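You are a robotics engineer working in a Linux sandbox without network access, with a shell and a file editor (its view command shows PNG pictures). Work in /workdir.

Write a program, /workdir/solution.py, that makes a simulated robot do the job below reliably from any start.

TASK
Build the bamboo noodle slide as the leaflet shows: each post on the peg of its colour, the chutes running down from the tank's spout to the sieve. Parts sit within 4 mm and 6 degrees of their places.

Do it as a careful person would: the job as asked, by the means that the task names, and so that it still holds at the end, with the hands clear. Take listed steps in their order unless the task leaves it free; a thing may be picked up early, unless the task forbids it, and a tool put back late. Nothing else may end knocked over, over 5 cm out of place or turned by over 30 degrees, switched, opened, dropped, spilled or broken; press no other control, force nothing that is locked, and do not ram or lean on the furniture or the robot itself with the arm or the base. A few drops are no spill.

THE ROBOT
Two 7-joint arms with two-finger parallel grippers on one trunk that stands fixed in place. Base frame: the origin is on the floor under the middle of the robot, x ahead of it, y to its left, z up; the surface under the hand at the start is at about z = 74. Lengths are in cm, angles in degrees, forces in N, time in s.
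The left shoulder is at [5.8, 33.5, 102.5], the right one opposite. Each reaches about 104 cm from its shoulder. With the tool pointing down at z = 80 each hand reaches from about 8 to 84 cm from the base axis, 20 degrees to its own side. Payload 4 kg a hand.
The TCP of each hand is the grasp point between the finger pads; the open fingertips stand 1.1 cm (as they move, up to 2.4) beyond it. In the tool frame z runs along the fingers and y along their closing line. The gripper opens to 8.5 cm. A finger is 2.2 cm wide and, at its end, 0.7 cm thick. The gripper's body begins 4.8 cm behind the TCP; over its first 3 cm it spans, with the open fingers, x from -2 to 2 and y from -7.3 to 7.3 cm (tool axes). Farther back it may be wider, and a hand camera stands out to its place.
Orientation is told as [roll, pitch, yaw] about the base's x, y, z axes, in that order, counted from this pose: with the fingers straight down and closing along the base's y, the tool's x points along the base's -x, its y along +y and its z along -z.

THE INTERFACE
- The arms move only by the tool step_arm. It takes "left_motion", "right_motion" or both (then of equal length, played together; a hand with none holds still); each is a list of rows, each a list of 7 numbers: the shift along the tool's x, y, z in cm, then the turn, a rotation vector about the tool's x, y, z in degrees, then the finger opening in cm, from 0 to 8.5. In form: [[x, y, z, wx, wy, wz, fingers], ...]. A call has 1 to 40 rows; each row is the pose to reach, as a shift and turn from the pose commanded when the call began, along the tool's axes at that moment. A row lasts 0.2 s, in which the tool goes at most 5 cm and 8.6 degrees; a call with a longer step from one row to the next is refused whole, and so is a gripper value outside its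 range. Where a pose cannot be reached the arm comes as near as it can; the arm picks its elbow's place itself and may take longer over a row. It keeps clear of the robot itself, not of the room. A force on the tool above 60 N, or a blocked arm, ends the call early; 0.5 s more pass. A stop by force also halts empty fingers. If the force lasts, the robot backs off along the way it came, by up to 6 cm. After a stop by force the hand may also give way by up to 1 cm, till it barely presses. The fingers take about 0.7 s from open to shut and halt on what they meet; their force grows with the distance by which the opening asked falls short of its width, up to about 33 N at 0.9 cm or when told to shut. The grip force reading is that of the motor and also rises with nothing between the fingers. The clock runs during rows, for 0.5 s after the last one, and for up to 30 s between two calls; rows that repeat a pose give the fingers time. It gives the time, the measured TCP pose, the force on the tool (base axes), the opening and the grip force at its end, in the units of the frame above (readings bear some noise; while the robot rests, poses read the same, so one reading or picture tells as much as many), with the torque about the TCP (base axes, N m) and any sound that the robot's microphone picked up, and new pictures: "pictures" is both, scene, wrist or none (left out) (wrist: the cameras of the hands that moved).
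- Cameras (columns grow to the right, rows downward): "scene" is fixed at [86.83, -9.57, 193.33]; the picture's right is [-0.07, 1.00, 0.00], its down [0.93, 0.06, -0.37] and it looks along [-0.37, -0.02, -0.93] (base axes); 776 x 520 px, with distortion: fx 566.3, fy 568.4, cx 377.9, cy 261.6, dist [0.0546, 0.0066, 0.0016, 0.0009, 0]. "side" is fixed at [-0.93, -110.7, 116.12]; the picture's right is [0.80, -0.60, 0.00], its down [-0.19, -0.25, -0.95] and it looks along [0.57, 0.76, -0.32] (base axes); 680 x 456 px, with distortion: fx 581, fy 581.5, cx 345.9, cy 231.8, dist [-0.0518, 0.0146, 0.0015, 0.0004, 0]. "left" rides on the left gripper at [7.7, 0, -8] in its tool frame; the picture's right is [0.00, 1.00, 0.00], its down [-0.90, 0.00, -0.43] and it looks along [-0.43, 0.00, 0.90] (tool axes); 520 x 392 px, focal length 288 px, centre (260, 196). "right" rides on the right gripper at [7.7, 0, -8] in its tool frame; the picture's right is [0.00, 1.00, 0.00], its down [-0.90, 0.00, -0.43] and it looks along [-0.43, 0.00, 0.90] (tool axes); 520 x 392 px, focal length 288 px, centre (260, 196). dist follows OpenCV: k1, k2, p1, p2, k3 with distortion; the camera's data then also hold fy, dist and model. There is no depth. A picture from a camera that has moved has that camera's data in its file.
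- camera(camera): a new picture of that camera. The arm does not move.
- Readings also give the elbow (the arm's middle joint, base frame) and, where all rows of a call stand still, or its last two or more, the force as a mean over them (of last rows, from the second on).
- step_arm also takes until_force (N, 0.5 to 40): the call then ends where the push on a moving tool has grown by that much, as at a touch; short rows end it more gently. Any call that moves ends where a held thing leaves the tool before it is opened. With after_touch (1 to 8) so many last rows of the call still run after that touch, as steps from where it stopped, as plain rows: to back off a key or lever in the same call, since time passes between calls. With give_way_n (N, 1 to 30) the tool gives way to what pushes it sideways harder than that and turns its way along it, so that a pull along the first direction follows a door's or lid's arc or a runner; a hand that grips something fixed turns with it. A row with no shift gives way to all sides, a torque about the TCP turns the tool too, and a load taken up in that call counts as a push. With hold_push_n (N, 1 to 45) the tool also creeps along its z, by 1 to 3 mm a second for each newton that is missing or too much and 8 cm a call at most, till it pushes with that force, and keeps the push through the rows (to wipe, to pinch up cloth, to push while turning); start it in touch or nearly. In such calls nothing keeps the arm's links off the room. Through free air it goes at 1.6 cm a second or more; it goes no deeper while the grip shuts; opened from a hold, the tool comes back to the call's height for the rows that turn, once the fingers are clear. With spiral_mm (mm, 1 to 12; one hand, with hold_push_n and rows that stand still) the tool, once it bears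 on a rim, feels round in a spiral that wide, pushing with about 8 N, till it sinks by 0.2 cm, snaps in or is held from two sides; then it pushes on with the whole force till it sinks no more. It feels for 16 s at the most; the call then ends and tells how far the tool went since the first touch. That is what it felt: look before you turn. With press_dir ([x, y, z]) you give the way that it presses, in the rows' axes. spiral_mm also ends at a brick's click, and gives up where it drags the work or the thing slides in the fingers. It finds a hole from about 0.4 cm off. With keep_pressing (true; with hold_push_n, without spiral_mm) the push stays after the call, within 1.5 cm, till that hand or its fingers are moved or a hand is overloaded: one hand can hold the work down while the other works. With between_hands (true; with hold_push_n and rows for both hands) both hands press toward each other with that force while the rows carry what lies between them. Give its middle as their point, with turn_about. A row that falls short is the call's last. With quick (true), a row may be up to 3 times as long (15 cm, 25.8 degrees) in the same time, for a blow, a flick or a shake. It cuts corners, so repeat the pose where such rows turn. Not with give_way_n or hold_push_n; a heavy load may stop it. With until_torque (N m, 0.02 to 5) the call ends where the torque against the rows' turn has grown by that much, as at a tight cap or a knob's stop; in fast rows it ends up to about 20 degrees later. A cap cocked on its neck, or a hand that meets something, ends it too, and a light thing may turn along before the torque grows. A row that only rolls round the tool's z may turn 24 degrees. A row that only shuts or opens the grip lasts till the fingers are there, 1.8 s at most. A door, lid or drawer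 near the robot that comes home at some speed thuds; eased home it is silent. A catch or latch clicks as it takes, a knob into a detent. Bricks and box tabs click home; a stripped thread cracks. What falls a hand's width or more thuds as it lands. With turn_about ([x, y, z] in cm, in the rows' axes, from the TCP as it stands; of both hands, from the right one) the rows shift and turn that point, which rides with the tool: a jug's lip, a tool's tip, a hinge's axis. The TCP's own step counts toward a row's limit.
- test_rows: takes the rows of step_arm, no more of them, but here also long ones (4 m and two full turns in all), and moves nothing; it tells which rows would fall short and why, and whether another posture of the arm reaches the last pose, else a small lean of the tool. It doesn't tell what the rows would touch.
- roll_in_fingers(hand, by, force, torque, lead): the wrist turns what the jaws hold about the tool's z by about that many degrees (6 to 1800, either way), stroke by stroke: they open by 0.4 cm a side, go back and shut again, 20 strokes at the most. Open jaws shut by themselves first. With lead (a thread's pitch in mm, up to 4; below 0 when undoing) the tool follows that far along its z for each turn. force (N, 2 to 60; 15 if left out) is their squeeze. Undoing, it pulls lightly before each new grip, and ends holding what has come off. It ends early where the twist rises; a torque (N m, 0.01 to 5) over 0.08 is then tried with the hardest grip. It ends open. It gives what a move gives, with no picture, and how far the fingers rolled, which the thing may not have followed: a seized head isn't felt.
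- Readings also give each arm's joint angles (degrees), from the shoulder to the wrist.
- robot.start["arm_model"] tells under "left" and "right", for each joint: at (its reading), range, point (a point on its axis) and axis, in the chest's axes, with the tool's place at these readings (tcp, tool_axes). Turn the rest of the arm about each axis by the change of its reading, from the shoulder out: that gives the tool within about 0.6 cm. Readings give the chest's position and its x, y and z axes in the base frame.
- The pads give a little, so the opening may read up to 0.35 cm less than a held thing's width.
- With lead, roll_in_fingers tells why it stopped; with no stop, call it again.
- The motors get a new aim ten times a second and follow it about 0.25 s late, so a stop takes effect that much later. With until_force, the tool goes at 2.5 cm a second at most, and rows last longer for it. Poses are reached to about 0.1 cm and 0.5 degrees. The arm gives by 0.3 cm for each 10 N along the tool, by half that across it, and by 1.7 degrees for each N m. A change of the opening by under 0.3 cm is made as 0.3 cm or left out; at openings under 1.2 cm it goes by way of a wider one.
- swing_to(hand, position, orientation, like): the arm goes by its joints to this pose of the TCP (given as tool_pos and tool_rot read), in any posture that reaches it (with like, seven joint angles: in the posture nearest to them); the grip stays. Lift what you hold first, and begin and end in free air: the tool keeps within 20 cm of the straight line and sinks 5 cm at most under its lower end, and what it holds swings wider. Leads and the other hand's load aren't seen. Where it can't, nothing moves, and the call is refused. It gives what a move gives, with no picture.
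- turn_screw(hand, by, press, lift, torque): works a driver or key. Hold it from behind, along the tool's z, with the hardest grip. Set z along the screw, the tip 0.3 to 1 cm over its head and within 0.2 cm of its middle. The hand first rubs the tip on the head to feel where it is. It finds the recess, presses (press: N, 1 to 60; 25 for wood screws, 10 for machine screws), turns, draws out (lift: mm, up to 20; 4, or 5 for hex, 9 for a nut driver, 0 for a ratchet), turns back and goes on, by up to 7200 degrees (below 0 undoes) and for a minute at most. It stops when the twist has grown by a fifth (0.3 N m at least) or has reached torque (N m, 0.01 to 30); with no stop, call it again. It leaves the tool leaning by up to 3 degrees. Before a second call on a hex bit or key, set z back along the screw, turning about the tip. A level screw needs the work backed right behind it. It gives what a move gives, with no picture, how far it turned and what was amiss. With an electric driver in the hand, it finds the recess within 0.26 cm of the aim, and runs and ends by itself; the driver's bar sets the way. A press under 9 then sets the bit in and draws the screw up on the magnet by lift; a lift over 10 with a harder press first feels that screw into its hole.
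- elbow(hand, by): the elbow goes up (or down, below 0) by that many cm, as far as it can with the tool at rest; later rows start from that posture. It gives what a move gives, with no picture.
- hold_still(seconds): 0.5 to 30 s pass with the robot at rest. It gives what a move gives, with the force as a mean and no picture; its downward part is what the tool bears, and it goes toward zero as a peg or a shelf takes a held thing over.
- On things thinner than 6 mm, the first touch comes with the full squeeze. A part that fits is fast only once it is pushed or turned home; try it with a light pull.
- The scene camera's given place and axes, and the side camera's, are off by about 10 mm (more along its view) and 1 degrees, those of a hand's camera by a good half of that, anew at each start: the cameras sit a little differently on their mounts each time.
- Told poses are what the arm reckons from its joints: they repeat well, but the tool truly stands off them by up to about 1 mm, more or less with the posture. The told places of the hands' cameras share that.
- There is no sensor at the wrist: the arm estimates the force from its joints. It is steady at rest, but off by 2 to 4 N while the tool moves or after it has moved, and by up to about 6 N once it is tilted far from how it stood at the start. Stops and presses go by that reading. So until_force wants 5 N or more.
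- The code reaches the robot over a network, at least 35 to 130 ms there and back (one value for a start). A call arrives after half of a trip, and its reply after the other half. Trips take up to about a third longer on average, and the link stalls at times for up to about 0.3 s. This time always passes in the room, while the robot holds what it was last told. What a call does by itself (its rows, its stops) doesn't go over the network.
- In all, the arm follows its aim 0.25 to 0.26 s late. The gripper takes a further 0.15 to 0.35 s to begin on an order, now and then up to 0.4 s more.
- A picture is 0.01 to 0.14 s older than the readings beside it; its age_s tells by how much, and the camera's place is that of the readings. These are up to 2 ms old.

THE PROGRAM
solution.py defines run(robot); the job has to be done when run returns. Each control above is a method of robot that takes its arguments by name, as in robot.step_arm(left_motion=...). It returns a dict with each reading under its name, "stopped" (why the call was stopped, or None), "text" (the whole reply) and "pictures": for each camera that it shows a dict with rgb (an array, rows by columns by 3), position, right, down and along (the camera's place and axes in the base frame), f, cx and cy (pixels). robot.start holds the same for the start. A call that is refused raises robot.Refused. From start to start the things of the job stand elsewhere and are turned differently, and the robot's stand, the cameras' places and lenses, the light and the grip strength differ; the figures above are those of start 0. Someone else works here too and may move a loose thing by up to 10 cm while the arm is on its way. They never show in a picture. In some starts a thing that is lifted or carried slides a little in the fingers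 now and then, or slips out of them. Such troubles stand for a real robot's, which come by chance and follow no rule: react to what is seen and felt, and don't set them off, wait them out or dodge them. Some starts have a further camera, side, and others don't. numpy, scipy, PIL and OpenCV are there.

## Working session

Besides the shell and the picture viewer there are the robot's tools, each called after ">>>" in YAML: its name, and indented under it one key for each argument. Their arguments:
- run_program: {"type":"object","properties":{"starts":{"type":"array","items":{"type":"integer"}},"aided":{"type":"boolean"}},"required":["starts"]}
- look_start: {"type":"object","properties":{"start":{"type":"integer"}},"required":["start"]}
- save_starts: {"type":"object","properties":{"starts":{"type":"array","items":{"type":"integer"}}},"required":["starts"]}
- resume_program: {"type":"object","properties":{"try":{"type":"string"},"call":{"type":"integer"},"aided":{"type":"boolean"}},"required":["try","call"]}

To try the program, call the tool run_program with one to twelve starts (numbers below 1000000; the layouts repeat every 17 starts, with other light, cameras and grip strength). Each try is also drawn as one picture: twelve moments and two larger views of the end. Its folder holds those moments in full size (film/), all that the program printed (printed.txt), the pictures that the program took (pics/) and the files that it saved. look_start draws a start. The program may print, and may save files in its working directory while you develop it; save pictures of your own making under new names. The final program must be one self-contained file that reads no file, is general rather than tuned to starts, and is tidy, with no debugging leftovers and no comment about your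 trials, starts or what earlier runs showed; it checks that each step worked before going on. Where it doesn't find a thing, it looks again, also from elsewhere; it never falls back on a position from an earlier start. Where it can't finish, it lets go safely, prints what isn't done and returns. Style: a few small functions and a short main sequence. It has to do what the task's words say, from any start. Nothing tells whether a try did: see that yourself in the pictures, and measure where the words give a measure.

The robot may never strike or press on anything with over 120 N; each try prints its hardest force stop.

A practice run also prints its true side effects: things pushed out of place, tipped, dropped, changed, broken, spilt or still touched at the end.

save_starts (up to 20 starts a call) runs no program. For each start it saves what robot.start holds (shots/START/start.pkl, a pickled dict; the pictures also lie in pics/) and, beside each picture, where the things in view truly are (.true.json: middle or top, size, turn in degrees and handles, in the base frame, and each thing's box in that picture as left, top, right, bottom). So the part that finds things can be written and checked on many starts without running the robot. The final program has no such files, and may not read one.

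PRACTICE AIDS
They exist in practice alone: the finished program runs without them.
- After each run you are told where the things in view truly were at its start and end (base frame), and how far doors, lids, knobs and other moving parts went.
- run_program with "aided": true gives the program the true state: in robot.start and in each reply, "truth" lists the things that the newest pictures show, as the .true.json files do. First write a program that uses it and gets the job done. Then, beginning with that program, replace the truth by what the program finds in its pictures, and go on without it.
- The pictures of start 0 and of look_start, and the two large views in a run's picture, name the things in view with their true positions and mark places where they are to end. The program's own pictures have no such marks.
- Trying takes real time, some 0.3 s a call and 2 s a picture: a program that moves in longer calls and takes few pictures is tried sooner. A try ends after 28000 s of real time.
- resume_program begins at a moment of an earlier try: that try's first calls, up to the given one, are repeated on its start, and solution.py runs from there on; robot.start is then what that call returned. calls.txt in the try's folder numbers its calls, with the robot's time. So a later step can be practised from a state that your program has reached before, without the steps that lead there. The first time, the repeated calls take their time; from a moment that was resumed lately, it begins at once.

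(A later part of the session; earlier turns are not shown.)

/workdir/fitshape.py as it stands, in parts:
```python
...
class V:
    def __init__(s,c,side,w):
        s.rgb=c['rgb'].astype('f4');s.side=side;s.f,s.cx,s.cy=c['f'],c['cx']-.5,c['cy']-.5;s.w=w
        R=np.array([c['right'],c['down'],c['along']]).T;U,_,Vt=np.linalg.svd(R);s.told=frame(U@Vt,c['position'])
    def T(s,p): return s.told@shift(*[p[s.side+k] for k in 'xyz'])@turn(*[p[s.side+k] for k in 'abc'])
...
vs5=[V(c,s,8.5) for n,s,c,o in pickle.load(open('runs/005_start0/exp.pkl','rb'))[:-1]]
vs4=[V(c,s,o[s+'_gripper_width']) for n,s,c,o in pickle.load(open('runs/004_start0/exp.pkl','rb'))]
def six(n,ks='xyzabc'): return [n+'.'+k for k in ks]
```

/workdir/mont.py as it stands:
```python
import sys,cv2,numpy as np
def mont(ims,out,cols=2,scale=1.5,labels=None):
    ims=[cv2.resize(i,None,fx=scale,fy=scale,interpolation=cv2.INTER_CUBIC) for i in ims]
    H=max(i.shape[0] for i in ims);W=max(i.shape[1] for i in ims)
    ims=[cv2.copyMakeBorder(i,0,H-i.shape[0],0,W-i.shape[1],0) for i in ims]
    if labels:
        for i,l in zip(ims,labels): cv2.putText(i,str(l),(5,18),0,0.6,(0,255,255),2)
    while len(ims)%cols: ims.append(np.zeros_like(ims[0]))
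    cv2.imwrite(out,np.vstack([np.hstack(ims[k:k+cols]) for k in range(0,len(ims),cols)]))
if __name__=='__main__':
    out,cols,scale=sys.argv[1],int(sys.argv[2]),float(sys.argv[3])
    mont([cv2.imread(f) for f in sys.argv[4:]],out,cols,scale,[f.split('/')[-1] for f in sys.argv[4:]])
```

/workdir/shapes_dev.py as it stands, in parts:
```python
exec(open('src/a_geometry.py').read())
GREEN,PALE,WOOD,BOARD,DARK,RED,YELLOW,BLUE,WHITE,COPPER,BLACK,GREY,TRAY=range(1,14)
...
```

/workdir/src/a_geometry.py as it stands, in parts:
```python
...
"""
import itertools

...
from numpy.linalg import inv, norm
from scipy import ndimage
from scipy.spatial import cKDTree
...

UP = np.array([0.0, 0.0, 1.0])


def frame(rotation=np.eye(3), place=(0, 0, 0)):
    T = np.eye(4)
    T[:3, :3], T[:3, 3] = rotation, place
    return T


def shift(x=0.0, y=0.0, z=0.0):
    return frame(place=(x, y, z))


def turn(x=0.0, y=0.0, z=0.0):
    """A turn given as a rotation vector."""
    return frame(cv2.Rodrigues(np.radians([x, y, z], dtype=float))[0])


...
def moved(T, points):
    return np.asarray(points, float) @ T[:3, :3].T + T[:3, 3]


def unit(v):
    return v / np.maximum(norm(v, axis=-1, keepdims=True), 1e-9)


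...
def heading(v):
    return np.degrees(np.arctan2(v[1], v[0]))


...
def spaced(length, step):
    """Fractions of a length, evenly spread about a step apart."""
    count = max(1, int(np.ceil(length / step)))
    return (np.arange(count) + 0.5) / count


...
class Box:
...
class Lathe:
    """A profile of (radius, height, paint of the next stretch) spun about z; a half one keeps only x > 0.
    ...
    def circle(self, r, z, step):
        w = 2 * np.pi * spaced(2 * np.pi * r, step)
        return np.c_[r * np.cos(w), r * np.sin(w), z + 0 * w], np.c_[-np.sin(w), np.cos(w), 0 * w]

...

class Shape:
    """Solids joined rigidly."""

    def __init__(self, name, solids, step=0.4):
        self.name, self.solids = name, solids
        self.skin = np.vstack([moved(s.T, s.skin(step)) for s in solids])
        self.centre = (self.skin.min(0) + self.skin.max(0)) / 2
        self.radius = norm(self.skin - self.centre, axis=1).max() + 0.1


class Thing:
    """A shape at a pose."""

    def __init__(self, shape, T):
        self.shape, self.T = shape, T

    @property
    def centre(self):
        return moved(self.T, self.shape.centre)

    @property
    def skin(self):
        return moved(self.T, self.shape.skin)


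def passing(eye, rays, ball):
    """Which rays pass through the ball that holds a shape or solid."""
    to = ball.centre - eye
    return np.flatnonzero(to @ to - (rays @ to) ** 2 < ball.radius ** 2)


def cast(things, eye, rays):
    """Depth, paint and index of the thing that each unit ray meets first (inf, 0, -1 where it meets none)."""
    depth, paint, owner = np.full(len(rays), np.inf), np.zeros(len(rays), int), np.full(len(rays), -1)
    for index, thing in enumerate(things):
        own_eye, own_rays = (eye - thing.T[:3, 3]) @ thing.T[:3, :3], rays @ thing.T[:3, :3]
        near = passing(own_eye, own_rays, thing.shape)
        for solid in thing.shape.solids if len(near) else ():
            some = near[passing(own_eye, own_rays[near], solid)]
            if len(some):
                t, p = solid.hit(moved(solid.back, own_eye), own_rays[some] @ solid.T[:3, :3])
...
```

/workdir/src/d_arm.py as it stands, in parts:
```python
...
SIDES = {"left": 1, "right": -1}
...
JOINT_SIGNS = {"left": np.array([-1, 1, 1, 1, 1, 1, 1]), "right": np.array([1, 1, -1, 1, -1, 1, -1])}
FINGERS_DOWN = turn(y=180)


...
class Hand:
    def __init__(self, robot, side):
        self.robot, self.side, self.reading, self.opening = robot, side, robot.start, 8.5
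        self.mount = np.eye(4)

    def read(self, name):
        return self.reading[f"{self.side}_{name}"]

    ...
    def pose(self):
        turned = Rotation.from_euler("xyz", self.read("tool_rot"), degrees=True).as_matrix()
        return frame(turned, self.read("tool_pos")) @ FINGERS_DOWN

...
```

View /workdir/v/a.png

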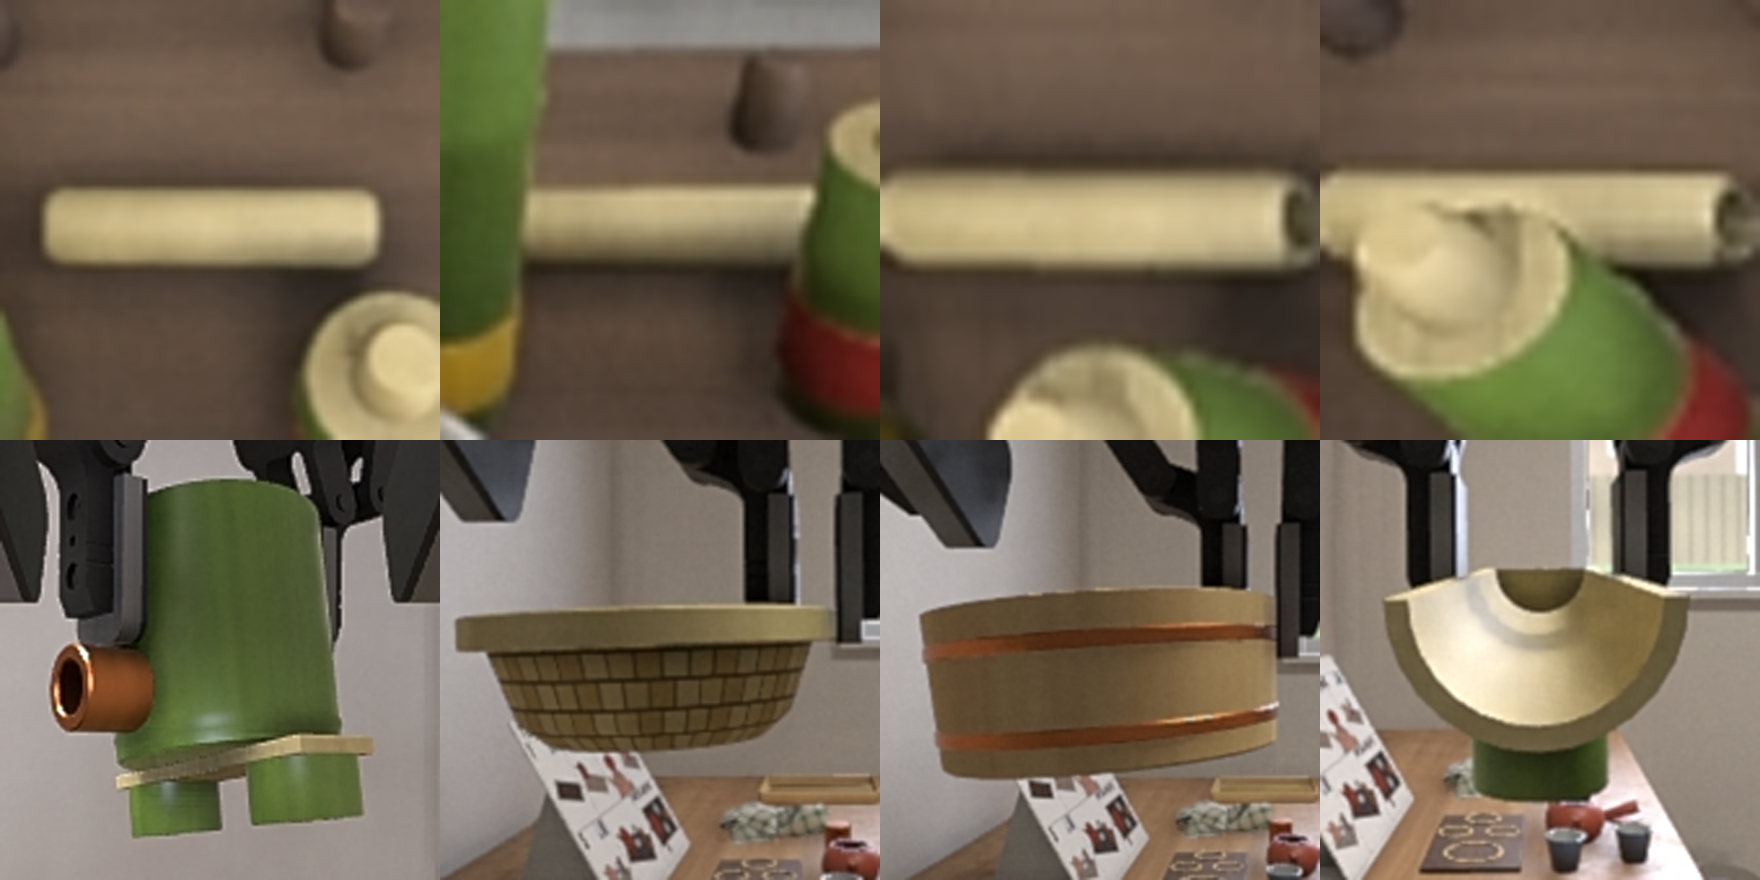

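```bash
cd /workdir && python3 - <<'EOF'
s=open('src/a_geometry.py').read()
a=s.index('class Shape:');b=s.index('def passing')
s=s[:a]+'''class Shape:
    """Solids joined rigidly, with the tilts at which they can rest, the turns that change nothing, and grips."""

    def __init__(self, name, solids, rests=((0, 0),), spins=(np.eye(4),), grips=(), step=0.4):
        self.name, self.solids, self.spins, self.grips = name, solids, np.array(spins), grips
        self.skin = np.vstack([moved(s.T, s.skin(step)) for s in solids])
        self.centre = (self.skin.min(0) + self.skin.max(0)) / 2
        self.radius = norm(self.skin - self.centre, axis=1).max() + 0.1
        self.rests = [self.grounded(turn(*tilt)) for tilt in rests]
        self.is_round = len(spins) > 2

    def grounded(self, T):
        """The pose T moved so that the shape stands on the origin."""
        return shift(*-moved(T, self.centre)[:2], -moved(T, self.skin)[:, 2].min()) @ T


class Thing:
    """A shape at a pose."""

    def __init__(self, shape, T):
        self.shape, self.T = shape, T

    @property
    def centre(self):
        return moved(self.T, self.shape.centre)

    @property
    def skin(self):
        return moved(self.T, self.shape.skin)

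    def edges(self, eye, step):
        points, along = [], []
        for solid in self.shape.solids:
            T = self.T @ solid.T
            own_points, own_along = solid.edges((eye - T[:3, 3]) @ T[:3, :3], step)
            points.append(moved(T, own_points))
            along.append(own_along @ T[:3, :3].T)
        return np.vstack(points), np.vstack(along)


'''+s[b:]
s=s.replace('''def frame(rotation''','''def frame(rotation''').replace("UP = np.array([0.0, 0.0, 1.0])","UP = np.array([0.0, 0.0, 1.0])\nSAME = np.eye(4)").replace("spins=(np.eye(4),)","spins=(SAME,)")
open('src/a_geometry.py','w').write(s)
s=open('src/d_arm.py').read()
s=s.replace("FINGERS_DOWN = turn(y=180)\n","")
open('src/d_arm.py','w').write(s)
EOF
cat > src/b_parts.py <<'EOF'


# ---------------------------------------------------------------- the kit

GREEN, PALE, WOOD, BOARD, COPPER, BROWN, RED, YELLOW, BLUE, WHITE, GREY, BLACK = range(1, 13)
FACE = 16  # added to a paint to tell two neighbouring faces of one colour apart
TABLE_TOP, BASE_TOP, TRAY_TOP = 74.0, 1.6, 0.8
FINGERS_DOWN = turn(y=180)
SPINS = [turn(z=a) for a in range(0, 360, 15)]
PEGS = {RED: [(9.08, -9.04), (-1.92, -9.04)], YELLOW: [(10.5, 6.45), (10.5, -4.55)],
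        BLUE: [(-5.02, 8.26), (5.98, 8.26)], WHITE: [(-12.23, 10.86), (-12.23, 5.66)]}
POST_HEIGHTS = {RED: 3.8, YELLOW: 7.6, BLUE: 11.4, WHITE: 14.8}
CUP_RINGS, TUB_RING = [(-3.84, 0.68), (3.97, -0.32)], (-9.24, -7.54)
SPOUT_HEIGHT = 3.46

Grip = namedtuple("Grip", "T width opening cost firm")


def fingertips(width):
    """How far the fingertips stand beyond the TCP at an opening."""
    return 1.1 + 5.75 * (np.sqrt(1 - ((width / 2 - 0.57) / 5.75) ** 2) - 0.765)


def grips(contact, width, bites, tilts=(0, 15, 30, 45, 60), flips=(0,), gap=0.9, cost=0.0, firm=True):
    """Tool poses that close along the y of a contact frame, from above it or tilted about that y.

    A bite is how far the fingertips reach past the contact. Grips that aren't firm serve only to set a part down.
    """
    return [Grip(contact @ turn(y=tilt) @ turn(z=flip) @ FINGERS_DOWN @ shift(z=bite - fingertips(width)), width,
                 min(width + 2 * gap * share, 8.5), cost + rank + (tilt / 25) ** 2 + 3 * (1 - share), firm)
            for (rank, bite), tilt, flip, share
            in itertools.product(enumerate(bites), sorted({*tilts, *-np.array(tilts)}), flips, (1, 0.5))]


def make_base():
    solids = [Box(shift(z=BASE_TOP / 2), (31.4, 26.2, BASE_TOP), BOARD)]
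    for paint, places in PEGS.items():
        for place in places:
            T = shift(*place, BASE_TOP + 0.01)
            solids.append(Lathe(T, [(1.8, 0, paint), (1.25, 0)]))
            solids.append(Lathe(T, [(0.6, 0, PALE), (0.6, 1.5, PALE), (0.45, 1.8, PALE), (0, 1.8)]))
    for place, r in [(CUP_RINGS[0], 2.48), (CUP_RINGS[1], 2.48), (TUB_RING, 4.98)]:
        profile = [(r + 0.37, 0, BROWN), (r + 0.37, 0.22, BROWN), (r, 0.22, BROWN), (r, 0)]
        solids.append(Lathe(shift(*place, BASE_TOP), profile))
    return Shape("base", solids, step=0.5)


def make_post(name, band):
    h = POST_HEIGHTS[band]
    profile = [(0, 1.9, BLACK), (0.68, 1.9, BLACK), (0.68, 0, GREEN), (1.19, 0, GREEN), (1.19, 0.5, band),
               (1.24, 0.5, band), (1.24, 1.8, band), (1.19, 1.8, GREEN), (1.19, h, PALE), (0.6, h, PALE + FACE),
               (0.6, h + 0.9, PALE), (0.42, h + 1.2, PALE), (0, h + 1.2)]
    high = grips(shift(z=max(h - 1.6, 2.6)), 2.38, (1.7, 0.8))
    low = grips(shift(z=h / 2 + 0.6), 2.38, (0.3,), tilts=(30, 45, 60), cost=3)
    return Shape(name, [Lathe(SAME, profile)], [(0, 0), (0, 90)], SPINS, high + low)


def make_chute():
    axis = shift(z=4.17) @ turn(y=4)
    pipe = [(0, -9.5, PALE), (2.1, -9.5, GREEN), (2.1, 9.5, PALE), (1.7, 9.5, PALE + FACE), (1.7, -9.1, PALE + FACE),
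            (0, -9.1)]
    solids = [Lathe(axis @ turn(y=90), pipe, half=True), Box(axis @ shift(x=-9.3), (0.4, 3.4, 0.01), PALE)]
    solids += [Box(axis @ shift(y=y), (19, 0.4, 0.01), PALE) for y in (-1.9, 1.9)]
    for x, h in ((-5.5, 2.7), (5.5, 1.95)):
        profile = [(0, 1.3, BLACK), (0.68, 1.3, BLACK), (0.68, 0, GREEN), (1.23, 0, GREEN), (1.23, h, GREEN), (0, h)]
        solids.append(Lathe(shift(x), profile))
    across = [grip for flip in (0, 180) for x, cost in ((1.6, 0), (4, 2))
              for grip in grips(turn(z=flip) @ shift(x, 0, 4.0), 4.16, (1.5,), (0, 15, 30, 45), gap=0.8, cost=cost)]
    end = grips(axis @ shift(x=-9.3) @ turn(z=90), 0.4, (0.8,), (0, 35, 42), (0, 180), cost=3, firm=False)
    legs = [grip for x in (-5.5, 5.5) for grip in
            grips(shift(x, 0, 1) @ turn(x=180) @ turn(z=90), 2.46, (0.5,), (45,), (0, 180), cost=3, firm=False)]
    return Shape("chute", solids, [(0, 0), (79, 0), (-79, 0), (180, 0)], grips=across + end + legs)


def make_tank():
    body = [(0, 1.8, GREEN), (2.87, 1.8, GREEN), (2.87, 8, PALE), (2.42, 8, PALE + FACE), (2.42, 2.6, PALE + FACE),
            (0, 2.6)]
    boss = [(0.96, 2.6, COPPER), (0.96, 4.5, COPPER), (0.65, 4.5, BLACK), (0.65, 2.9, BLACK), (0, 2.9)]
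    solids = [Lathe(SAME, body), Lathe(shift(z=SPOUT_HEIGHT) @ turn(y=90), boss), Box(shift(z=1.62), (2.4, 7.6, 0.36), PALE)]
    solids += [Lathe(shift(y=y), [(0, 0, GREEN), (1.26, 0, GREEN), (1.26, 1.5)]) for y in (-2.6, 2.6)]
    round_about = [grip for spin in SPINS for grip in grips(spin @ shift(z=6.3), 5.78, (1.3, 0.3), (0, 20, 35, 50))]
    return Shape("tank", solids, [(0, 0), (0, -83), (78, 0), (-78, 0), (180, 0)], grips=round_about)


def make_lid():
    profile = [(0, 0, PALE), (2.3, 0, PALE), (2.3, 0.6, PALE), (2.9, 0.6, PALE), (2.9, 1.1, PALE), (0.85, 1.1, BROWN),
               (0.85, 2.55, BROWN), (0, 2.55)]
    knob = grips(shift(z=2.1), 1.7, (0.65, 0.3), (0, 15, 30))
    disc = grips(shift(z=0.85), 5.8, (0.4, 0.1), (0, 15, 30, 45, 75, 105, 135), cost=4)
    return Shape("lid", [Lathe(SAME, profile)], [(0, 0), (0, 145)], SPINS, knob + disc)


def make_spout():
    profile = [(0, -1, BLACK), (0.36, -1, BLACK), (0.36, -2.6, PALE), (0.48, -2.6, PALE), (0.58, -2.45, PALE),
               (0.58, 2.45, PALE), (0.48, 2.6, PALE), (0.36, 2.6, BLACK), (0.36, 1, BLACK), (0, 1)]
    spins = [spin @ end for spin in SPINS[::2] for end in (SAME, turn(y=180))]
    near_end = grips(shift(z=1.2) @ turn(y=90), 1.16, (0.36, 0.05), (0, 15, 30), (0, 180))
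    return Shape("spout", [Lathe(SAME, profile)], [(0, 90)], spins, near_end)


def make_cup():
    profile = [(0, 0, WHITE), (2.26, 0, WHITE + FACE), (2.82, 4.55, WHITE), (2.49, 4.55, WHITE + FACE),
               (1.98, 0.5, WHITE + FACE), (0, 0.5)]
    outside = grips(shift(z=3.6), 5.56, (1.2, 0.3))
    wall = grips(shift(0, 2.6, 4.1) @ turn(x=-7), 0.35, (1.2,), (0, 15), (0, 180), gap=0.6, cost=4)
    return Shape("cup", [Lathe(SAME, profile)], [(0, 0), (0, 83), (180, 0)], SPINS, outside + wall)


def make_tub():
    bands = [(4.72, 0.7, COPPER), (4.75, 1.05, WOOD + FACE), (4.92, 3.0, COPPER), (4.95, 3.35, WOOD + FACE)]
    profile = [(0, 0, WOOD), (4.66, 0, WOOD + FACE), *bands, (5.01, 4.1, WOOD), (4.38, 4.1, WOOD + FACE),
               (4.1, 0.7, WOOD + FACE), (0, 0.7)]
    wall = grips(shift(0, 4.55, 3.1) @ turn(x=-4.7), 0.93, (1.4,), (0, 15, 30), (0, 180))
    return Shape("tub", [Lathe(SAME, profile)], [(0, 0), (180, 0)], SPINS, wall)


def make_sieve():
    profile = [(0, 0, WOOD), (3.1, 0, WOOD), (4.1, 2.38, PALE), (4.78, 2.38, PALE), (4.78, 3.13, PALE),
               (3.84, 3.13, WOOD), (2.8, 0.4, WOOD), (0, 0.4)]
    flange = grips(shift(0, 4.28, 2.8), 1.05, (0.4,), (0, 15), (0, 180), gap=0.7)
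    return Shape("sieve", [Lathe(SAME, profile)], [(0, 0), (180, 0)], SPINS, flange)


def make_tray(name, size):
    return Shape(name, [Box(shift(z=TRAY_TOP / 2), (*size, TRAY_TOP), BROWN)], spins=[SAME, turn(z=180)], step=0.5)


def make_gripper(width):
    """The fingers and palm as their own camera sees them, a little enlarged."""
    def link(a, b, thick, wide):
        a, b = np.array(a), np.array(b)
        return shift(0, *(a + b) / 2) @ turn(x=-heading((b - a)[::-1])), (wide, thick, norm(b - a) + thick * 0.6)

    y, tip = width / 2, fingertips(width)
    bend = np.arccos((y - 0.57) / 5.75) - np.radians(56.8)
    finger = [(shift(0, y + 0.7, tip - 1.8), (2.6, 1.6, 4.0)), (shift(0, y + 1.55, tip - 4.8), (3.3, 3.2, 2.4)),
              link((1.32, -7.75), (y + 0.75, tip - 4.45), 1.6, 4.2),
              link((y + 2.4, tip - 5.1), (3.06 + 3.17 * np.cos(bend), -8.35 + 3.17 * np.sin(bend)), 1.7, 3.1)]
    boxes = [Box(side @ T, size, BLACK) for T, size in finger for side in (SAME, turn(z=180))]
    return Shape("gripper", boxes + [Box(shift(z=-7.7), (4.3, 7.8, 6.2), BLACK)], step=4)


BASE, CHUTE, TANK, LID, SPOUT = make_base(), make_chute(), make_tank(), make_lid(), make_spout()
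CUP, TUB, SIEVE = make_cup(), make_tub(), make_sieve()
POSTS = {band: make_post(f"{name} post", band)
         for name, band in (("white", WHITE), ("blue", BLUE), ("yellow", YELLOW), ("red", RED))}
TRAYS = [make_tray("post tray", (27, 24)), make_tray("chute tray", (27, 24))]
LEAFLET = Shape("leaflet", [Box(turn(y=32) @ shift(z=15.5), (0.2, 42, 31), WHITE)], step=1)
EOF
sed -i 's/^import itertools$/import itertools\nfrom collections import namedtuple\nfrom functools import lru_cache/' src/a_geometry.py
cat > dev/ortho.py <<'EOF'
import pickle,glob,sys
for f in 'a_geometry b_parts d_arm'.split(): exec(open(f'src/{f}.py').read())
from mont import mont
def data(s): return pickle.load(open(glob.glob(f'runs/00[78]_start{s}/exp.pkl')[0],'rb'))
ims=[]
for s in map(int,sys.argv[1:]):
    acc=[]
    for sd,c,o,t in data(s):
        if c['position'][2]<110:continue
        R=np.array([c['right'],c['down'],c['along']]);K=np.array([[c['f'],0,259.5],[0,c['f'],195.5],[0,0,1]])
        G=np.array([[0,-.2,100],[-.2,0,60],[0,0,74.8]])-np.c_[np.zeros((3,2)),c['position']]
        im=c['rgb'][:,:,::-1].astype('f4');im[:135,:165]=np.nan;im[:135,355:]=np.nan
        acc.append(cv2.warpPerspective(im,K@R@G,(800,450),flags=cv2.WARP_INVERSE_MAP|cv2.INTER_LINEAR,borderValue=(np.nan,)*3))
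    im=np.nan_to_num(np.nanmedian(acc,0)).astype('u1')
    for y in range(-100,61,20):cv2.putText(im,str(y),(int((60-y)*5),445),0,.4,(0,255,255),1);cv2.line(im,(int((60-y)*5),430),(int((60-y)*5),450),(0,255,255))
    for x in range(20,101,20):cv2.putText(im,str(x),(0,int((100-x)*5)),0,.4,(0,255,255),1)
    ims.append(im)
mont(ims,'v/a.png',3,.8,sys.argv[1:])
EOF
python3 -W ignore dev/ortho.py 0 2 4 7 8 9 10 12 13 14 15 16
```

```text
(no output)
```

View /workdir/v/a.png

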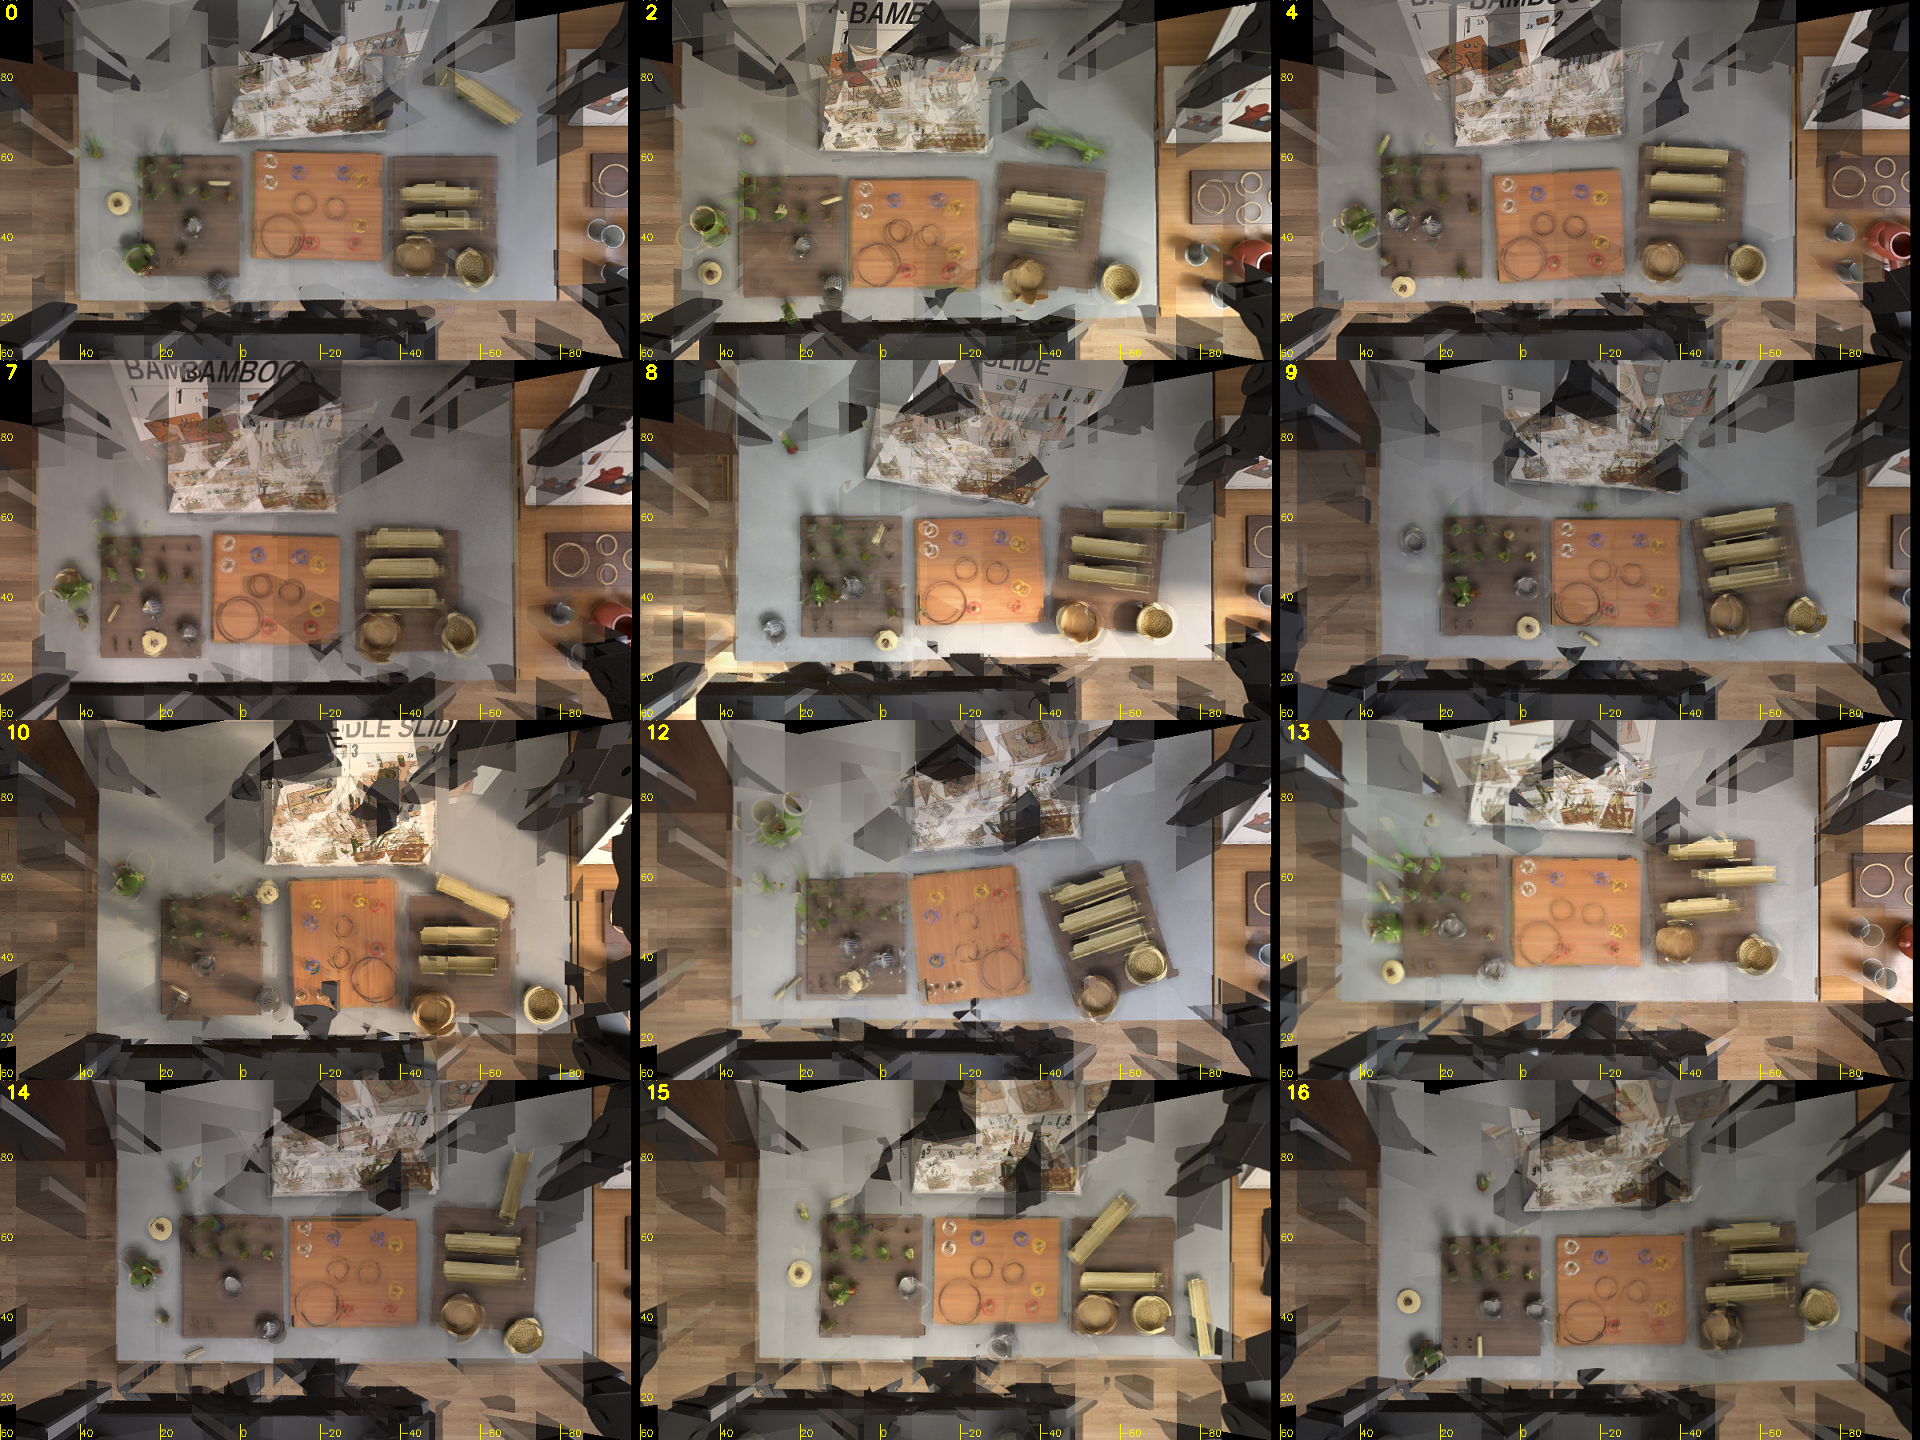

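```bash
cd /workdir && sed -i 's/make_tray("post tray", (27, 24)), make_tray("chute tray", (27, 24))/make_tray("post tray", (30, 25.4)), make_tray("chute tray", (30, 26))/' src/b_parts.py && cat > src/c_sight.py <<'EOF'


# ---------------------------------------------------------------- pictures

# For each paint: hue, saturation, spread along and across the hue, log brightness and its spread, contrast with
# the surroundings and its spread, and how common the paint is.
COLOURS = np.array([
    (82, 0.50, 0.17, 0.10, 4.4, 0.5, 0.0, 0.4, 1),
    (46, 0.40, 0.10, 0.035, 5.1, 0.4, 0.2, 0.4, 1),
    (35, 0.50, 0.10, 0.03, 4.9, 0.4, 0.0, 0.3, 1),
    (22, 0.58, 0.08, 0.03, 5.2, 0.25, 0.0, 0.15, 2),
    (20, 0.80, 0.10, 0.06, 4.7, 0.5, 0.0, 0.5, 0.2),
    (20, 0.25, 0.10, 0.04, 4.4, 0.4, -0.1, 0.25, 2),
    (0, 0.68, 0.15, 0.07, 4.8, 0.4, -0.1, 0.4, 0.3),
    (43, 0.78, 0.10, 0.05, 5.0, 0.4, 0.0, 0.4, 0.3),
    (220, 0.55, 0.20, 0.10, 4.6, 0.5, -0.2, 0.4, 0.3),
    (30, 0.03, 0.06, 0.03, 5.2, 0.3, 0.3, 0.3, 1),
    (30, 0.00, 0.06, 0.03, 4.9, 0.3, 0.0, 0.12, 3),
    (30, 0.00, 0.15, 0.10, 3.4, 0.5, -0.2, 0.5, 2)])
gripper_of = lru_cache(64)(make_gripper)


def features(rgb):
    """Two opponent colour axes, log brightness and contrast for each pixel."""
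    r, g, b = np.moveaxis(rgb, -1, 0)
    top = rgb.max(-1) + 8
    around = cv2.medianBlur(np.clip(top[::2, ::2], 0, 255).astype("u1"), 15)
    around = cv2.resize(around, top.shape[::-1]).astype("f4")
    return (r - (g + b) / 2) / top, 0.866 * (g - b) / top, np.log(top), np.log(top / around)


def paint_odds(rgb):
    """How likely each paint is at each pixel, from 0 to 255."""
    a, b, light, contrast = features(rgb)
    odds = [np.full_like(a, 2e-3)]
    for hue, saturation, along, across, bright, bright_by, lift, lift_by, share in COLOURS.astype("f4"):
        cos, sin = np.cos(np.radians(hue)), np.sin(np.radians(hue))
        off = (((a * cos + b * sin - saturation) / along) ** 2 + ((b * cos - a * sin) / across) ** 2
               + ((light - bright) / bright_by) ** 2 + ((contrast - lift) / lift_by) ** 2)
        odds.append(share / (along * across * bright_by * lift_by) * (1 + off / 8) ** -6)
    return (255 * np.array(odds) / sum(odds)).astype("u1")


def grey_of(pictures):
    """The colour that grey has in a camera's pictures."""
    pixels = np.vstack([rgb[::4, ::4].reshape(-1, 3) for rgb in pictures]).astype(float)
    pixels = pixels[(pixels.min(1) > 85) & (pixels.max(1) < 245)]
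    tints, grey = pixels / pixels.mean(1, keepdims=True), np.ones(3)
    for reach in (0.16, 0.12, 0.08, 0.08):
        grey = np.median(tints[norm(tints - grey, axis=1) < reach], axis=0)
    return grey


class View:
    """A picture from a hand's camera."""

    def __init__(self, hand, picture):
        axes = Rotation.from_matrix(np.c_[picture["right"], picture["down"], picture["along"]])
        self.hand, self.told, self.raw = hand, frame(axes.as_matrix(), picture["position"]), picture["rgb"]
        self.focal, self.middle = picture["f"], np.array([picture["cx"], picture["cy"]]) - 0.5
        self.size = np.array(self.raw.shape[1::-1])
        self.gripper = Thing(gripper_of(round(min(hand.read("gripper_width"), 8.5), 1)), hand.pose)

    @property
    def T(self):
        return self.told @ self.hand.mount

    @cached_property
    def rgb(self):
        return cv2.GaussianBlur((self.raw / self.hand.grey).astype("f4"), (0, 0), 0.7)

    @cached_property
    def odds(self):
        return paint_odds(self.rgb)

    def project(self, points):
        """Pixels and depths of points; those behind the camera land outside the picture."""
        own = (points - self.T[:3, 3]) @ self.T[:3, :3]
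        depth = np.maximum(own[..., 2:], 1e-3)
        return own[..., :2] / depth * self.focal + self.middle, depth[..., 0]

    def inside(self, spots, margin=2):
        return ((spots > margin) & (spots < self.size - 1 - margin)).all(-1)

    def rays(self, spots):
        return unit(np.c_[(spots - self.middle) / self.focal, np.ones(len(spots))]) @ self.T[:3, :3].T

    def cast(self, things, spots):
        """What the pixels should show; the camera's own gripper is the last owner."""
        return cast([*things, self.gripper], self.T[:3, 3], self.rays(spots))

    def chance(self, paints, spots):
        column, row = np.moveaxis(np.clip(np.rint(spots), 0, self.size - 1).astype(int), -1, 0)
        return self.odds[paints % FACE, row, column] / 255

    def faces(self, thing):
        spot, depth = self.project(thing.centre)
        return depth > 2 and self.inside(spot, -0.7 * self.focal * thing.shape.radius / depth)


# ---------------------------------------------------------------- fitting a model to pictures

Outline = namedtuple("Outline", "view points along paints worth")
TRIALS = np.random.default_rng(0).normal(size=(400, 6)) * np.linspace(0, 1, 400)[:, None] ** 0.3


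def across(view, points, along):
    """The pixels of edge points and the edges' normals there."""
    spots = view.project(points)[0]
    return spots, unit(view.project(points + 0.01 * along)[0] - spots) @ [[0, -1], [1, 0]]


def outline(view, things, others):
    """The edges of things that a view should show, with the paints on their two sides."""
    eye = view.T[:3, 3]
    edges = [t.edges(eye, (3 + t.shape.radius / 6) * norm(t.centre - eye) / view.focal) for t in things]
    points, along = (np.vstack(column) for column in zip(*edges))
    seen = view.inside(view.project(points)[0], 4)
    points, along = points[seen], along[seen]
    spots, normals = across(view, points, along)
    sides = view.cast([*things, *others], np.vstack([spots - 0.2 * normals, spots + 0.2 * normals]))
    depth, paint, owner = (values.reshape(2, -1) for values in sides)
    keep = ((paint[0] != paint[1]) | (owner[0] != owner[1])) & (owner < len(things) + len(others)).all(0)
    keep &= (depth.min(0) > norm(points - eye, axis=1) - 0.6) & ((owner >= 0) & (owner < len(things))).any(0)
    paints = paint[:, keep] % FACE
    return Outline(view, points[keep], along[keep], paints, np.where(paints[0] == paints[1], 0.5, 1))


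def crossings(line, spots, normals, reach):
    """For each edge point: the three offsets along its normal that look most like that edge, and how much so."""
    offsets = np.arange(-reach - 1, reach + 1.1, 0.5)
    probe = spots[:, None] + offsets[:, None] * normals[:, None]
    beside = 1.2 * (normals @ [[0, -1], [1, 0]])[:, None]
    rgb = sum(cv2.remap(line.view.rgb, (probe + k * beside).astype("f4"), None, cv2.INTER_CUBIC,
                        borderMode=cv2.BORDER_REPLICATE) for k in (-1, 0, 1)) / 3
    slope = norm(rgb[:, 2:] - rgb[:, :-2], axis=2)
    before, here, after, probe = slope[:, :-2], slope[:, 1:-1], slope[:, 2:], probe[:, 2:-2]
    likeness = ((here >= before) & (here > after)) * here ** 2 / (here ** 2 + 8 ** 2)
    for sign, own, other in ((-1, *line.paints), (1, *line.paints[::-1])):
        chance = line.view.chance(np.where(own > 0, own, other)[:, None], probe + sign * 1.6 * normals[:, None])
        likeness = likeness * (0.3 + 0.7 * np.sqrt(np.where(own[:, None] > 0, chance, 1 - chance)))
    exact = offsets[2:-2] + 0.25 * (before - after) / np.minimum(before - 2 * here + after, -1e-6)
    best = np.argsort(-likeness, axis=1)[:, :3]
    return np.take_along_axis(exact, best, 1), np.take_along_axis(likeness, best, 1)


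def evidence_of(line, change, axes, reach):
    """How the edge points' offsets follow a small motion along and about the axes, and where their edges may be."""
    view, points = line.view, moved(change, line.points)
    spots, normals = across(view, points, line.along @ change[:3, :3].T)
    depth = view.project(points)[1][:, None]
    pull = np.c_[normals * view.focal, -((spots - view.middle) * normals).sum(1)] / depth @ view.T[:3, :3].T
    gain = np.c_[pull @ axes[:3, :3], np.radians(np.cross(points - axes[:3, 3], pull)) @ axes[:3, :3]]
    pixels = int(np.clip(2.5 * np.percentile(norm(gain * reach, axis=1), 80), 3, 40))
    return gain, *crossings(line, spots, normals, pixels), line.worth


def agreement(gain, offsets, likeness, step, blur):
    """How well each edge candidate agrees with a motion."""
    return likeness * np.exp(-0.5 * ((offsets - (step @ gain.T)[..., None]) / blur) ** 2)


def fit(things, views, others, spread, axes=None):
    """The motion that lays the things' edges on those in the views, and the share of edges that then match.

    The spread says how far the things may be off, along and about the axes (the room's, at their centre).
    """
    axes = shift(*things[0].centre) if axes is None else axes
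    spread, total, change, match = np.array(spread, float), np.zeros(6), SAME, 0.0
    for stage in range(3):
        if stage < 2:
            placed, drawn = [Thing(t.shape, change @ t.T) for t in things], change
            lines = [outline(view, shown, others) for view in views if (shown := list(filter(view.faces, placed)))]
            lines = [line for line in lines if len(line.points) > 5]
            if sum(len(line.points) for line in lines) < 15:
                return SAME, 0.0
        here = change @ axes
        found = [evidence_of(line, change @ inv(drawn), here, spread * (1, 0.2, 0)[stage]) for line in lines]
        gain, offsets, likeness, worth = (np.concatenate(column) for column in zip(*found))
        step, blur = np.zeros(6), (2.5, 1.5, 0.8)[stage]
        if stage == 0:
            few = slice(None, None, len(gain) // 300 + 1)
            blur = max(1.5, 0.35 * np.median(norm(gain * spread, axis=1)))
            scores = agreement(gain[few], offsets[few], likeness[few], TRIALS * spread, blur).max(2) @ worth[few]
            step = TRIALS[np.argmax(scores * (1 - 0.01 * (TRIALS ** 2).sum(1)))] * spread
        for blur in np.geomspace(blur, 0.8, 8):
            fits = agreement(gain, offsets, likeness, step, blur) + 1e-9
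            target = (fits * offsets).sum(1) / fits.sum(1)
            weight = worth * fits.sum(1) / (fits.sum(1) + 0.15) / max(blur, 1.5) ** 2
            step = np.linalg.solve((gain.T * weight) @ gain + np.diag(spread ** -2),
                                   gain.T @ (weight * target) - total / spread ** 2)
        total += step
        change = here @ shift(*step[:3]) @ turn(*step[3:]) @ inv(axes)
        match = np.average(agreement(gain, offsets, likeness, step, 1.0).max(1), weights=worth)
    return change, match


def colour_match(thing, views, others):
    """How well the pixels that a thing should cover have its colours; each paint counts, the larger ones more."""
    paints, chances = [], []
    for view in filter(lambda view: view.faces(thing), views):
        spots = view.project(thing.skin[::len(thing.shape.skin) // 300 + 1])[0]
        spots = 0.92 * spots + 0.08 * spots.mean(0)
        spots = spots[view.inside(spots)]
        _, paint, owner = view.cast([thing, *others], spots)
        paints.append(paint[owner == 0] % FACE)
        chances.append(view.chance(paints[-1], spots[owner == 0]))
    paints, chances = np.concatenate([[0], *paints]).astype(int), np.concatenate([[0], *chances])
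    return np.average(np.sqrt(chances), weights=np.bincount(paints)[paints] ** -0.4)


# ---------------------------------------------------------------- searching the table

CELL, BORDER = 0.5, 50


@lru_cache
def template(shape, rest):
    """Points of a shape at rest that show from above, by paint, with weights; those around it count against it."""
    thing, reach = Thing(shape, shape.rests[rest]), shape.radius + 1.5
    rng, ground = np.random.default_rng(1), []
    aims = thing.centre + rng.uniform(-reach, reach, (5, 4000, 3))
    for eye, aim in zip(thing.centre + 90 * unit(np.array([(0, 0, 2), (1, 0, 2), (-1, 0, 2), (0, 1, 2), (0, -1, 2)])), aims):
        rays = unit(aim - eye)
        depth, paint, _ = cast([thing], eye, rays)
        ground.append(np.c_[eye + rays * np.minimum(depth, 200)[:, None], paint % FACE][paint % FACE % BLACK > 0])
    seen = rng.permutation(np.vstack(ground))
    counts = np.bincount(seen[:, 3].astype(int))
    groups = [(paint, seen[seen[:, 3] == paint][:50, :3], counts[paint] ** 0.4 / (counts ** 0.4).sum())
              for paint in np.flatnonzero(counts)]
    gap = cKDTree(thing.skin[:, :2]).query(aims[0, :, :2])[0]
    main = counts.argmax()
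    around = np.c_[aims[0, (gap > 0.7) & (gap < 1.5), :2][:40], np.full(40, np.median(seen[seen[:, 3] == main, 2]))]
    return groups + [(main, around, -0.4)]


class Evidence:
    """How much of each paint the views show at the points of a grid, where known things leave them open."""

    def __init__(self, views, known, low, high):
        self.corner = np.array(low) - BORDER * CELL
        self.cells = tuple(((np.array(high) - low) / CELL).astype(int) + 2 * BORDER)
        self.views, self.floors, self.layers = views, [], {}
        for view in views:
            spots = np.stack(np.meshgrid(*[np.arange(1, n, 3.0) for n in view.size]), -1)
            depth, _, owner = view.cast(known, spots.reshape(-1, 2))
            height = view.T[2, 3] + view.rays(spots.reshape(-1, 2))[:, 2] * np.minimum(depth, 500)
            covers = np.array([bool(thing.shape.grips) for thing in known] + [True, False])
            floor = np.where(covers[owner], 999, np.where(owner < 0, 0, height)).reshape(spots.shape[:2])
            self.floors.append(cv2.resize(cv2.dilate(floor.astype("f4"), np.ones((2, 2))), tuple(view.size),
                                          interpolation=cv2.INTER_NEAREST))

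    def warped(self, view, image, z, beyond):
        lens = np.array([[view.focal, 0, view.middle[0]], [0, view.focal, view.middle[1]], [0, 0, 1]])
        plane = np.c_[(0, CELL, 0), (CELL, 0, 0), np.r_[self.corner, z] - view.T[:3, 3]]
        return cv2.warpPerspective(image, lens @ view.T[:3, :3].T @ plane, self.cells[::-1], borderValue=beyond,
                                   flags=cv2.WARP_INVERSE_MAP | cv2.INTER_NEAREST)

    def layer(self, paint, z):
        """The mean chance of a paint at a height; paint 0 gives which views see each point."""
        if (paint, z) not in self.layers:
            if paint == 0:
                layer = np.array([self.warped(v, f, z, 999) < z + 1.5 for v, f in zip(self.views, self.floors)])
            else:
                shown = np.sqrt(np.array([self.warped(v, v.odds[paint], z, 0) for v in self.views], "f4") / 255)
                layer = (shown * self.layer(0, z)).sum(0) / (self.layer(0, z).sum(0, dtype="f4") + 0.3)
            self.layers[paint, z] = layer
        return self.layers[paint, z]

    def candidates(self, shape, rest, height, count):
        """The poses in which a shape resting at a height best explains the colours, with their scores."""
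        upright = shape.is_round and abs(shape.rests[rest][2, 2]) > 0.99
        yaws = 360 * spaced(360, 360 if upright else min(15, 60 / shape.radius))
        rows, columns = np.array(self.cells) - 2 * BORDER
        scores = np.zeros((len(yaws), rows, columns), "f4")
        for (paint, points, weight), (score, yaw) in itertools.product(template(shape, rest), zip(scores, yaws)):
            cells = np.rint(moved(shift(z=height) @ turn(z=yaw), points) / CELL).astype(int) + (BORDER, BORDER, 0)
            total = np.zeros_like(score)
            for row, column, level in cells:
                total += self.layer(paint, level * CELL)[row:row + rows, column:column + columns]
            score += weight / len(points) * total
        peaks = np.argwhere(scores == ndimage.maximum_filter(scores, (3, 7, 7), mode=("wrap", "nearest", "nearest")))
        peaks = peaks[np.argsort(-scores[tuple(peaks.T)])[:count]]
        return [(scores[k, row, column], shift(*self.corner + CELL * (np.array([row, column]) + BORDER), height)
                 @ turn(z=yaws[k]) @ shape.rests[rest]) for k, row, column in peaks]
EOF
sed -i 's/^from functools import lru_cache/from functools import cached_property, lru_cache/; s/^from scipy import ndimage/from scipy import ndimage\nfrom scipy.optimize import least_squares/' src/a_geometry.py
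sed -i 's/        self.mount = np.eye(4)/        self.mount, self.grey = SAME, np.ones(3)/' src/d_arm.py
cat > dev/off.py <<'EOF'
import pickle,glob,sys,time,os
for f in sorted(glob.glob('src/[a-e]_*.py')): exec(compile(open(f).read(),f,'exec'))
from mont import mont
np.set_printoptions(precision=2,suppress=True,linewidth=170)
class FakeRobot:
    def __init__(s,st): s.start=st
def load(s):
    L=pickle.load(open(glob.glob(f'runs/00[78]_start{s}/exp.pkl')[0],'rb'))
    H={sd:Hand(FakeRobot(L[0][2]),sd) for sd in SIDES};V=[];truth={}
    for sd,c,o,t in L:
        H[sd].reading=o;V.append(View(H[sd],c))
    for h in H.values(): h.grey=grey_of([v.raw for v in V if v.hand is h])
    return H,V
NAMES={'noodle slide base':BASE,'bamboo chute':CHUTE,'bamboo water tank':TANK,'cane spout':SPOUT,'tank lid':LID,'striped dipping cup':CUP,**{f'{n}-banded bamboo post':POSTS[b] for n,b in(('red',RED),('yellow',YELLOW),('blue',BLUE),('white',WHITE))}}
def truth_of(s):
    import json
    T={}
    for f in glob.glob(f'shots/{s}/pics/*.true.json'):
        for t in json.load(open(f))['things']: T[(t['name'],*t['centre'])]=t
    return list(T.values())
def draw(v,things,Z=2,others=(),base=None):
    im=cv2.resize(v.raw[:,:,::-1] if base is None else base,None,fx=Z,fy=Z,interpolation=cv2.INTER_CUBIC)
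    for t in things:
        if v.faces(t):
            l=outline(v,[t],[o for o in [*things,*others] if o is not t])
            for u in v.project(l.points)[0]: cv2.circle(im,tuple(((u+.5)*Z-.5).round().astype(int)),1 if Z>1.5 else 0,(255,0,255),-1)
    return im[::-1,::-1].copy()
PAL=np.array([(255,0,255),(0,200,0),(150,230,255),(60,140,190),(0,100,255),(0,40,140),(50,60,90),(0,0,255),(0,255,255),(255,0,0),(255,255,255),(130,130,130),(0,0,0)],'u1')
def paints(v): return PAL[v.odds.argmax(0)][::-1,::-1].copy()
EOF
cat > /tmp/x.py <<'EOF'
exec(open('dev/off.py').read())
ims=[]
for s,k in((0,13),(0,3),(6,13),(8,12),(8,2),(10,12)):
    H,V=load(s);print(s,H['left'].grey,H['right'].grey);t=time.time();ims+=[V[k].raw[::-1,::-1,::-1].copy(),paints(V[k])];print(time.time()-t)
mont(ims,'v/a.png',4,.95)
EOF
python3 /tmp/x.py
```

```text
0 [1.02 1.   0.97] [1. 1. 1.]
0.05923581123352051
0 [1.02 1.   0.97] [1. 1. 1.]
0.03762960433959961
6 [1.1  1.01 0.9 ] [1.02 1.02 0.96]
0.03705716133117676
8 [0.99 1.01 1.  ] [1.02 1.   0.98]
0.034377336502075195
8 [0.99 1.01 1.  ] [1.02 1.   0.98]
0.032312631607055664
10 [1.07 1.01 0.92] [1.09 1.   0.9 ]
0.034745216369628906
```

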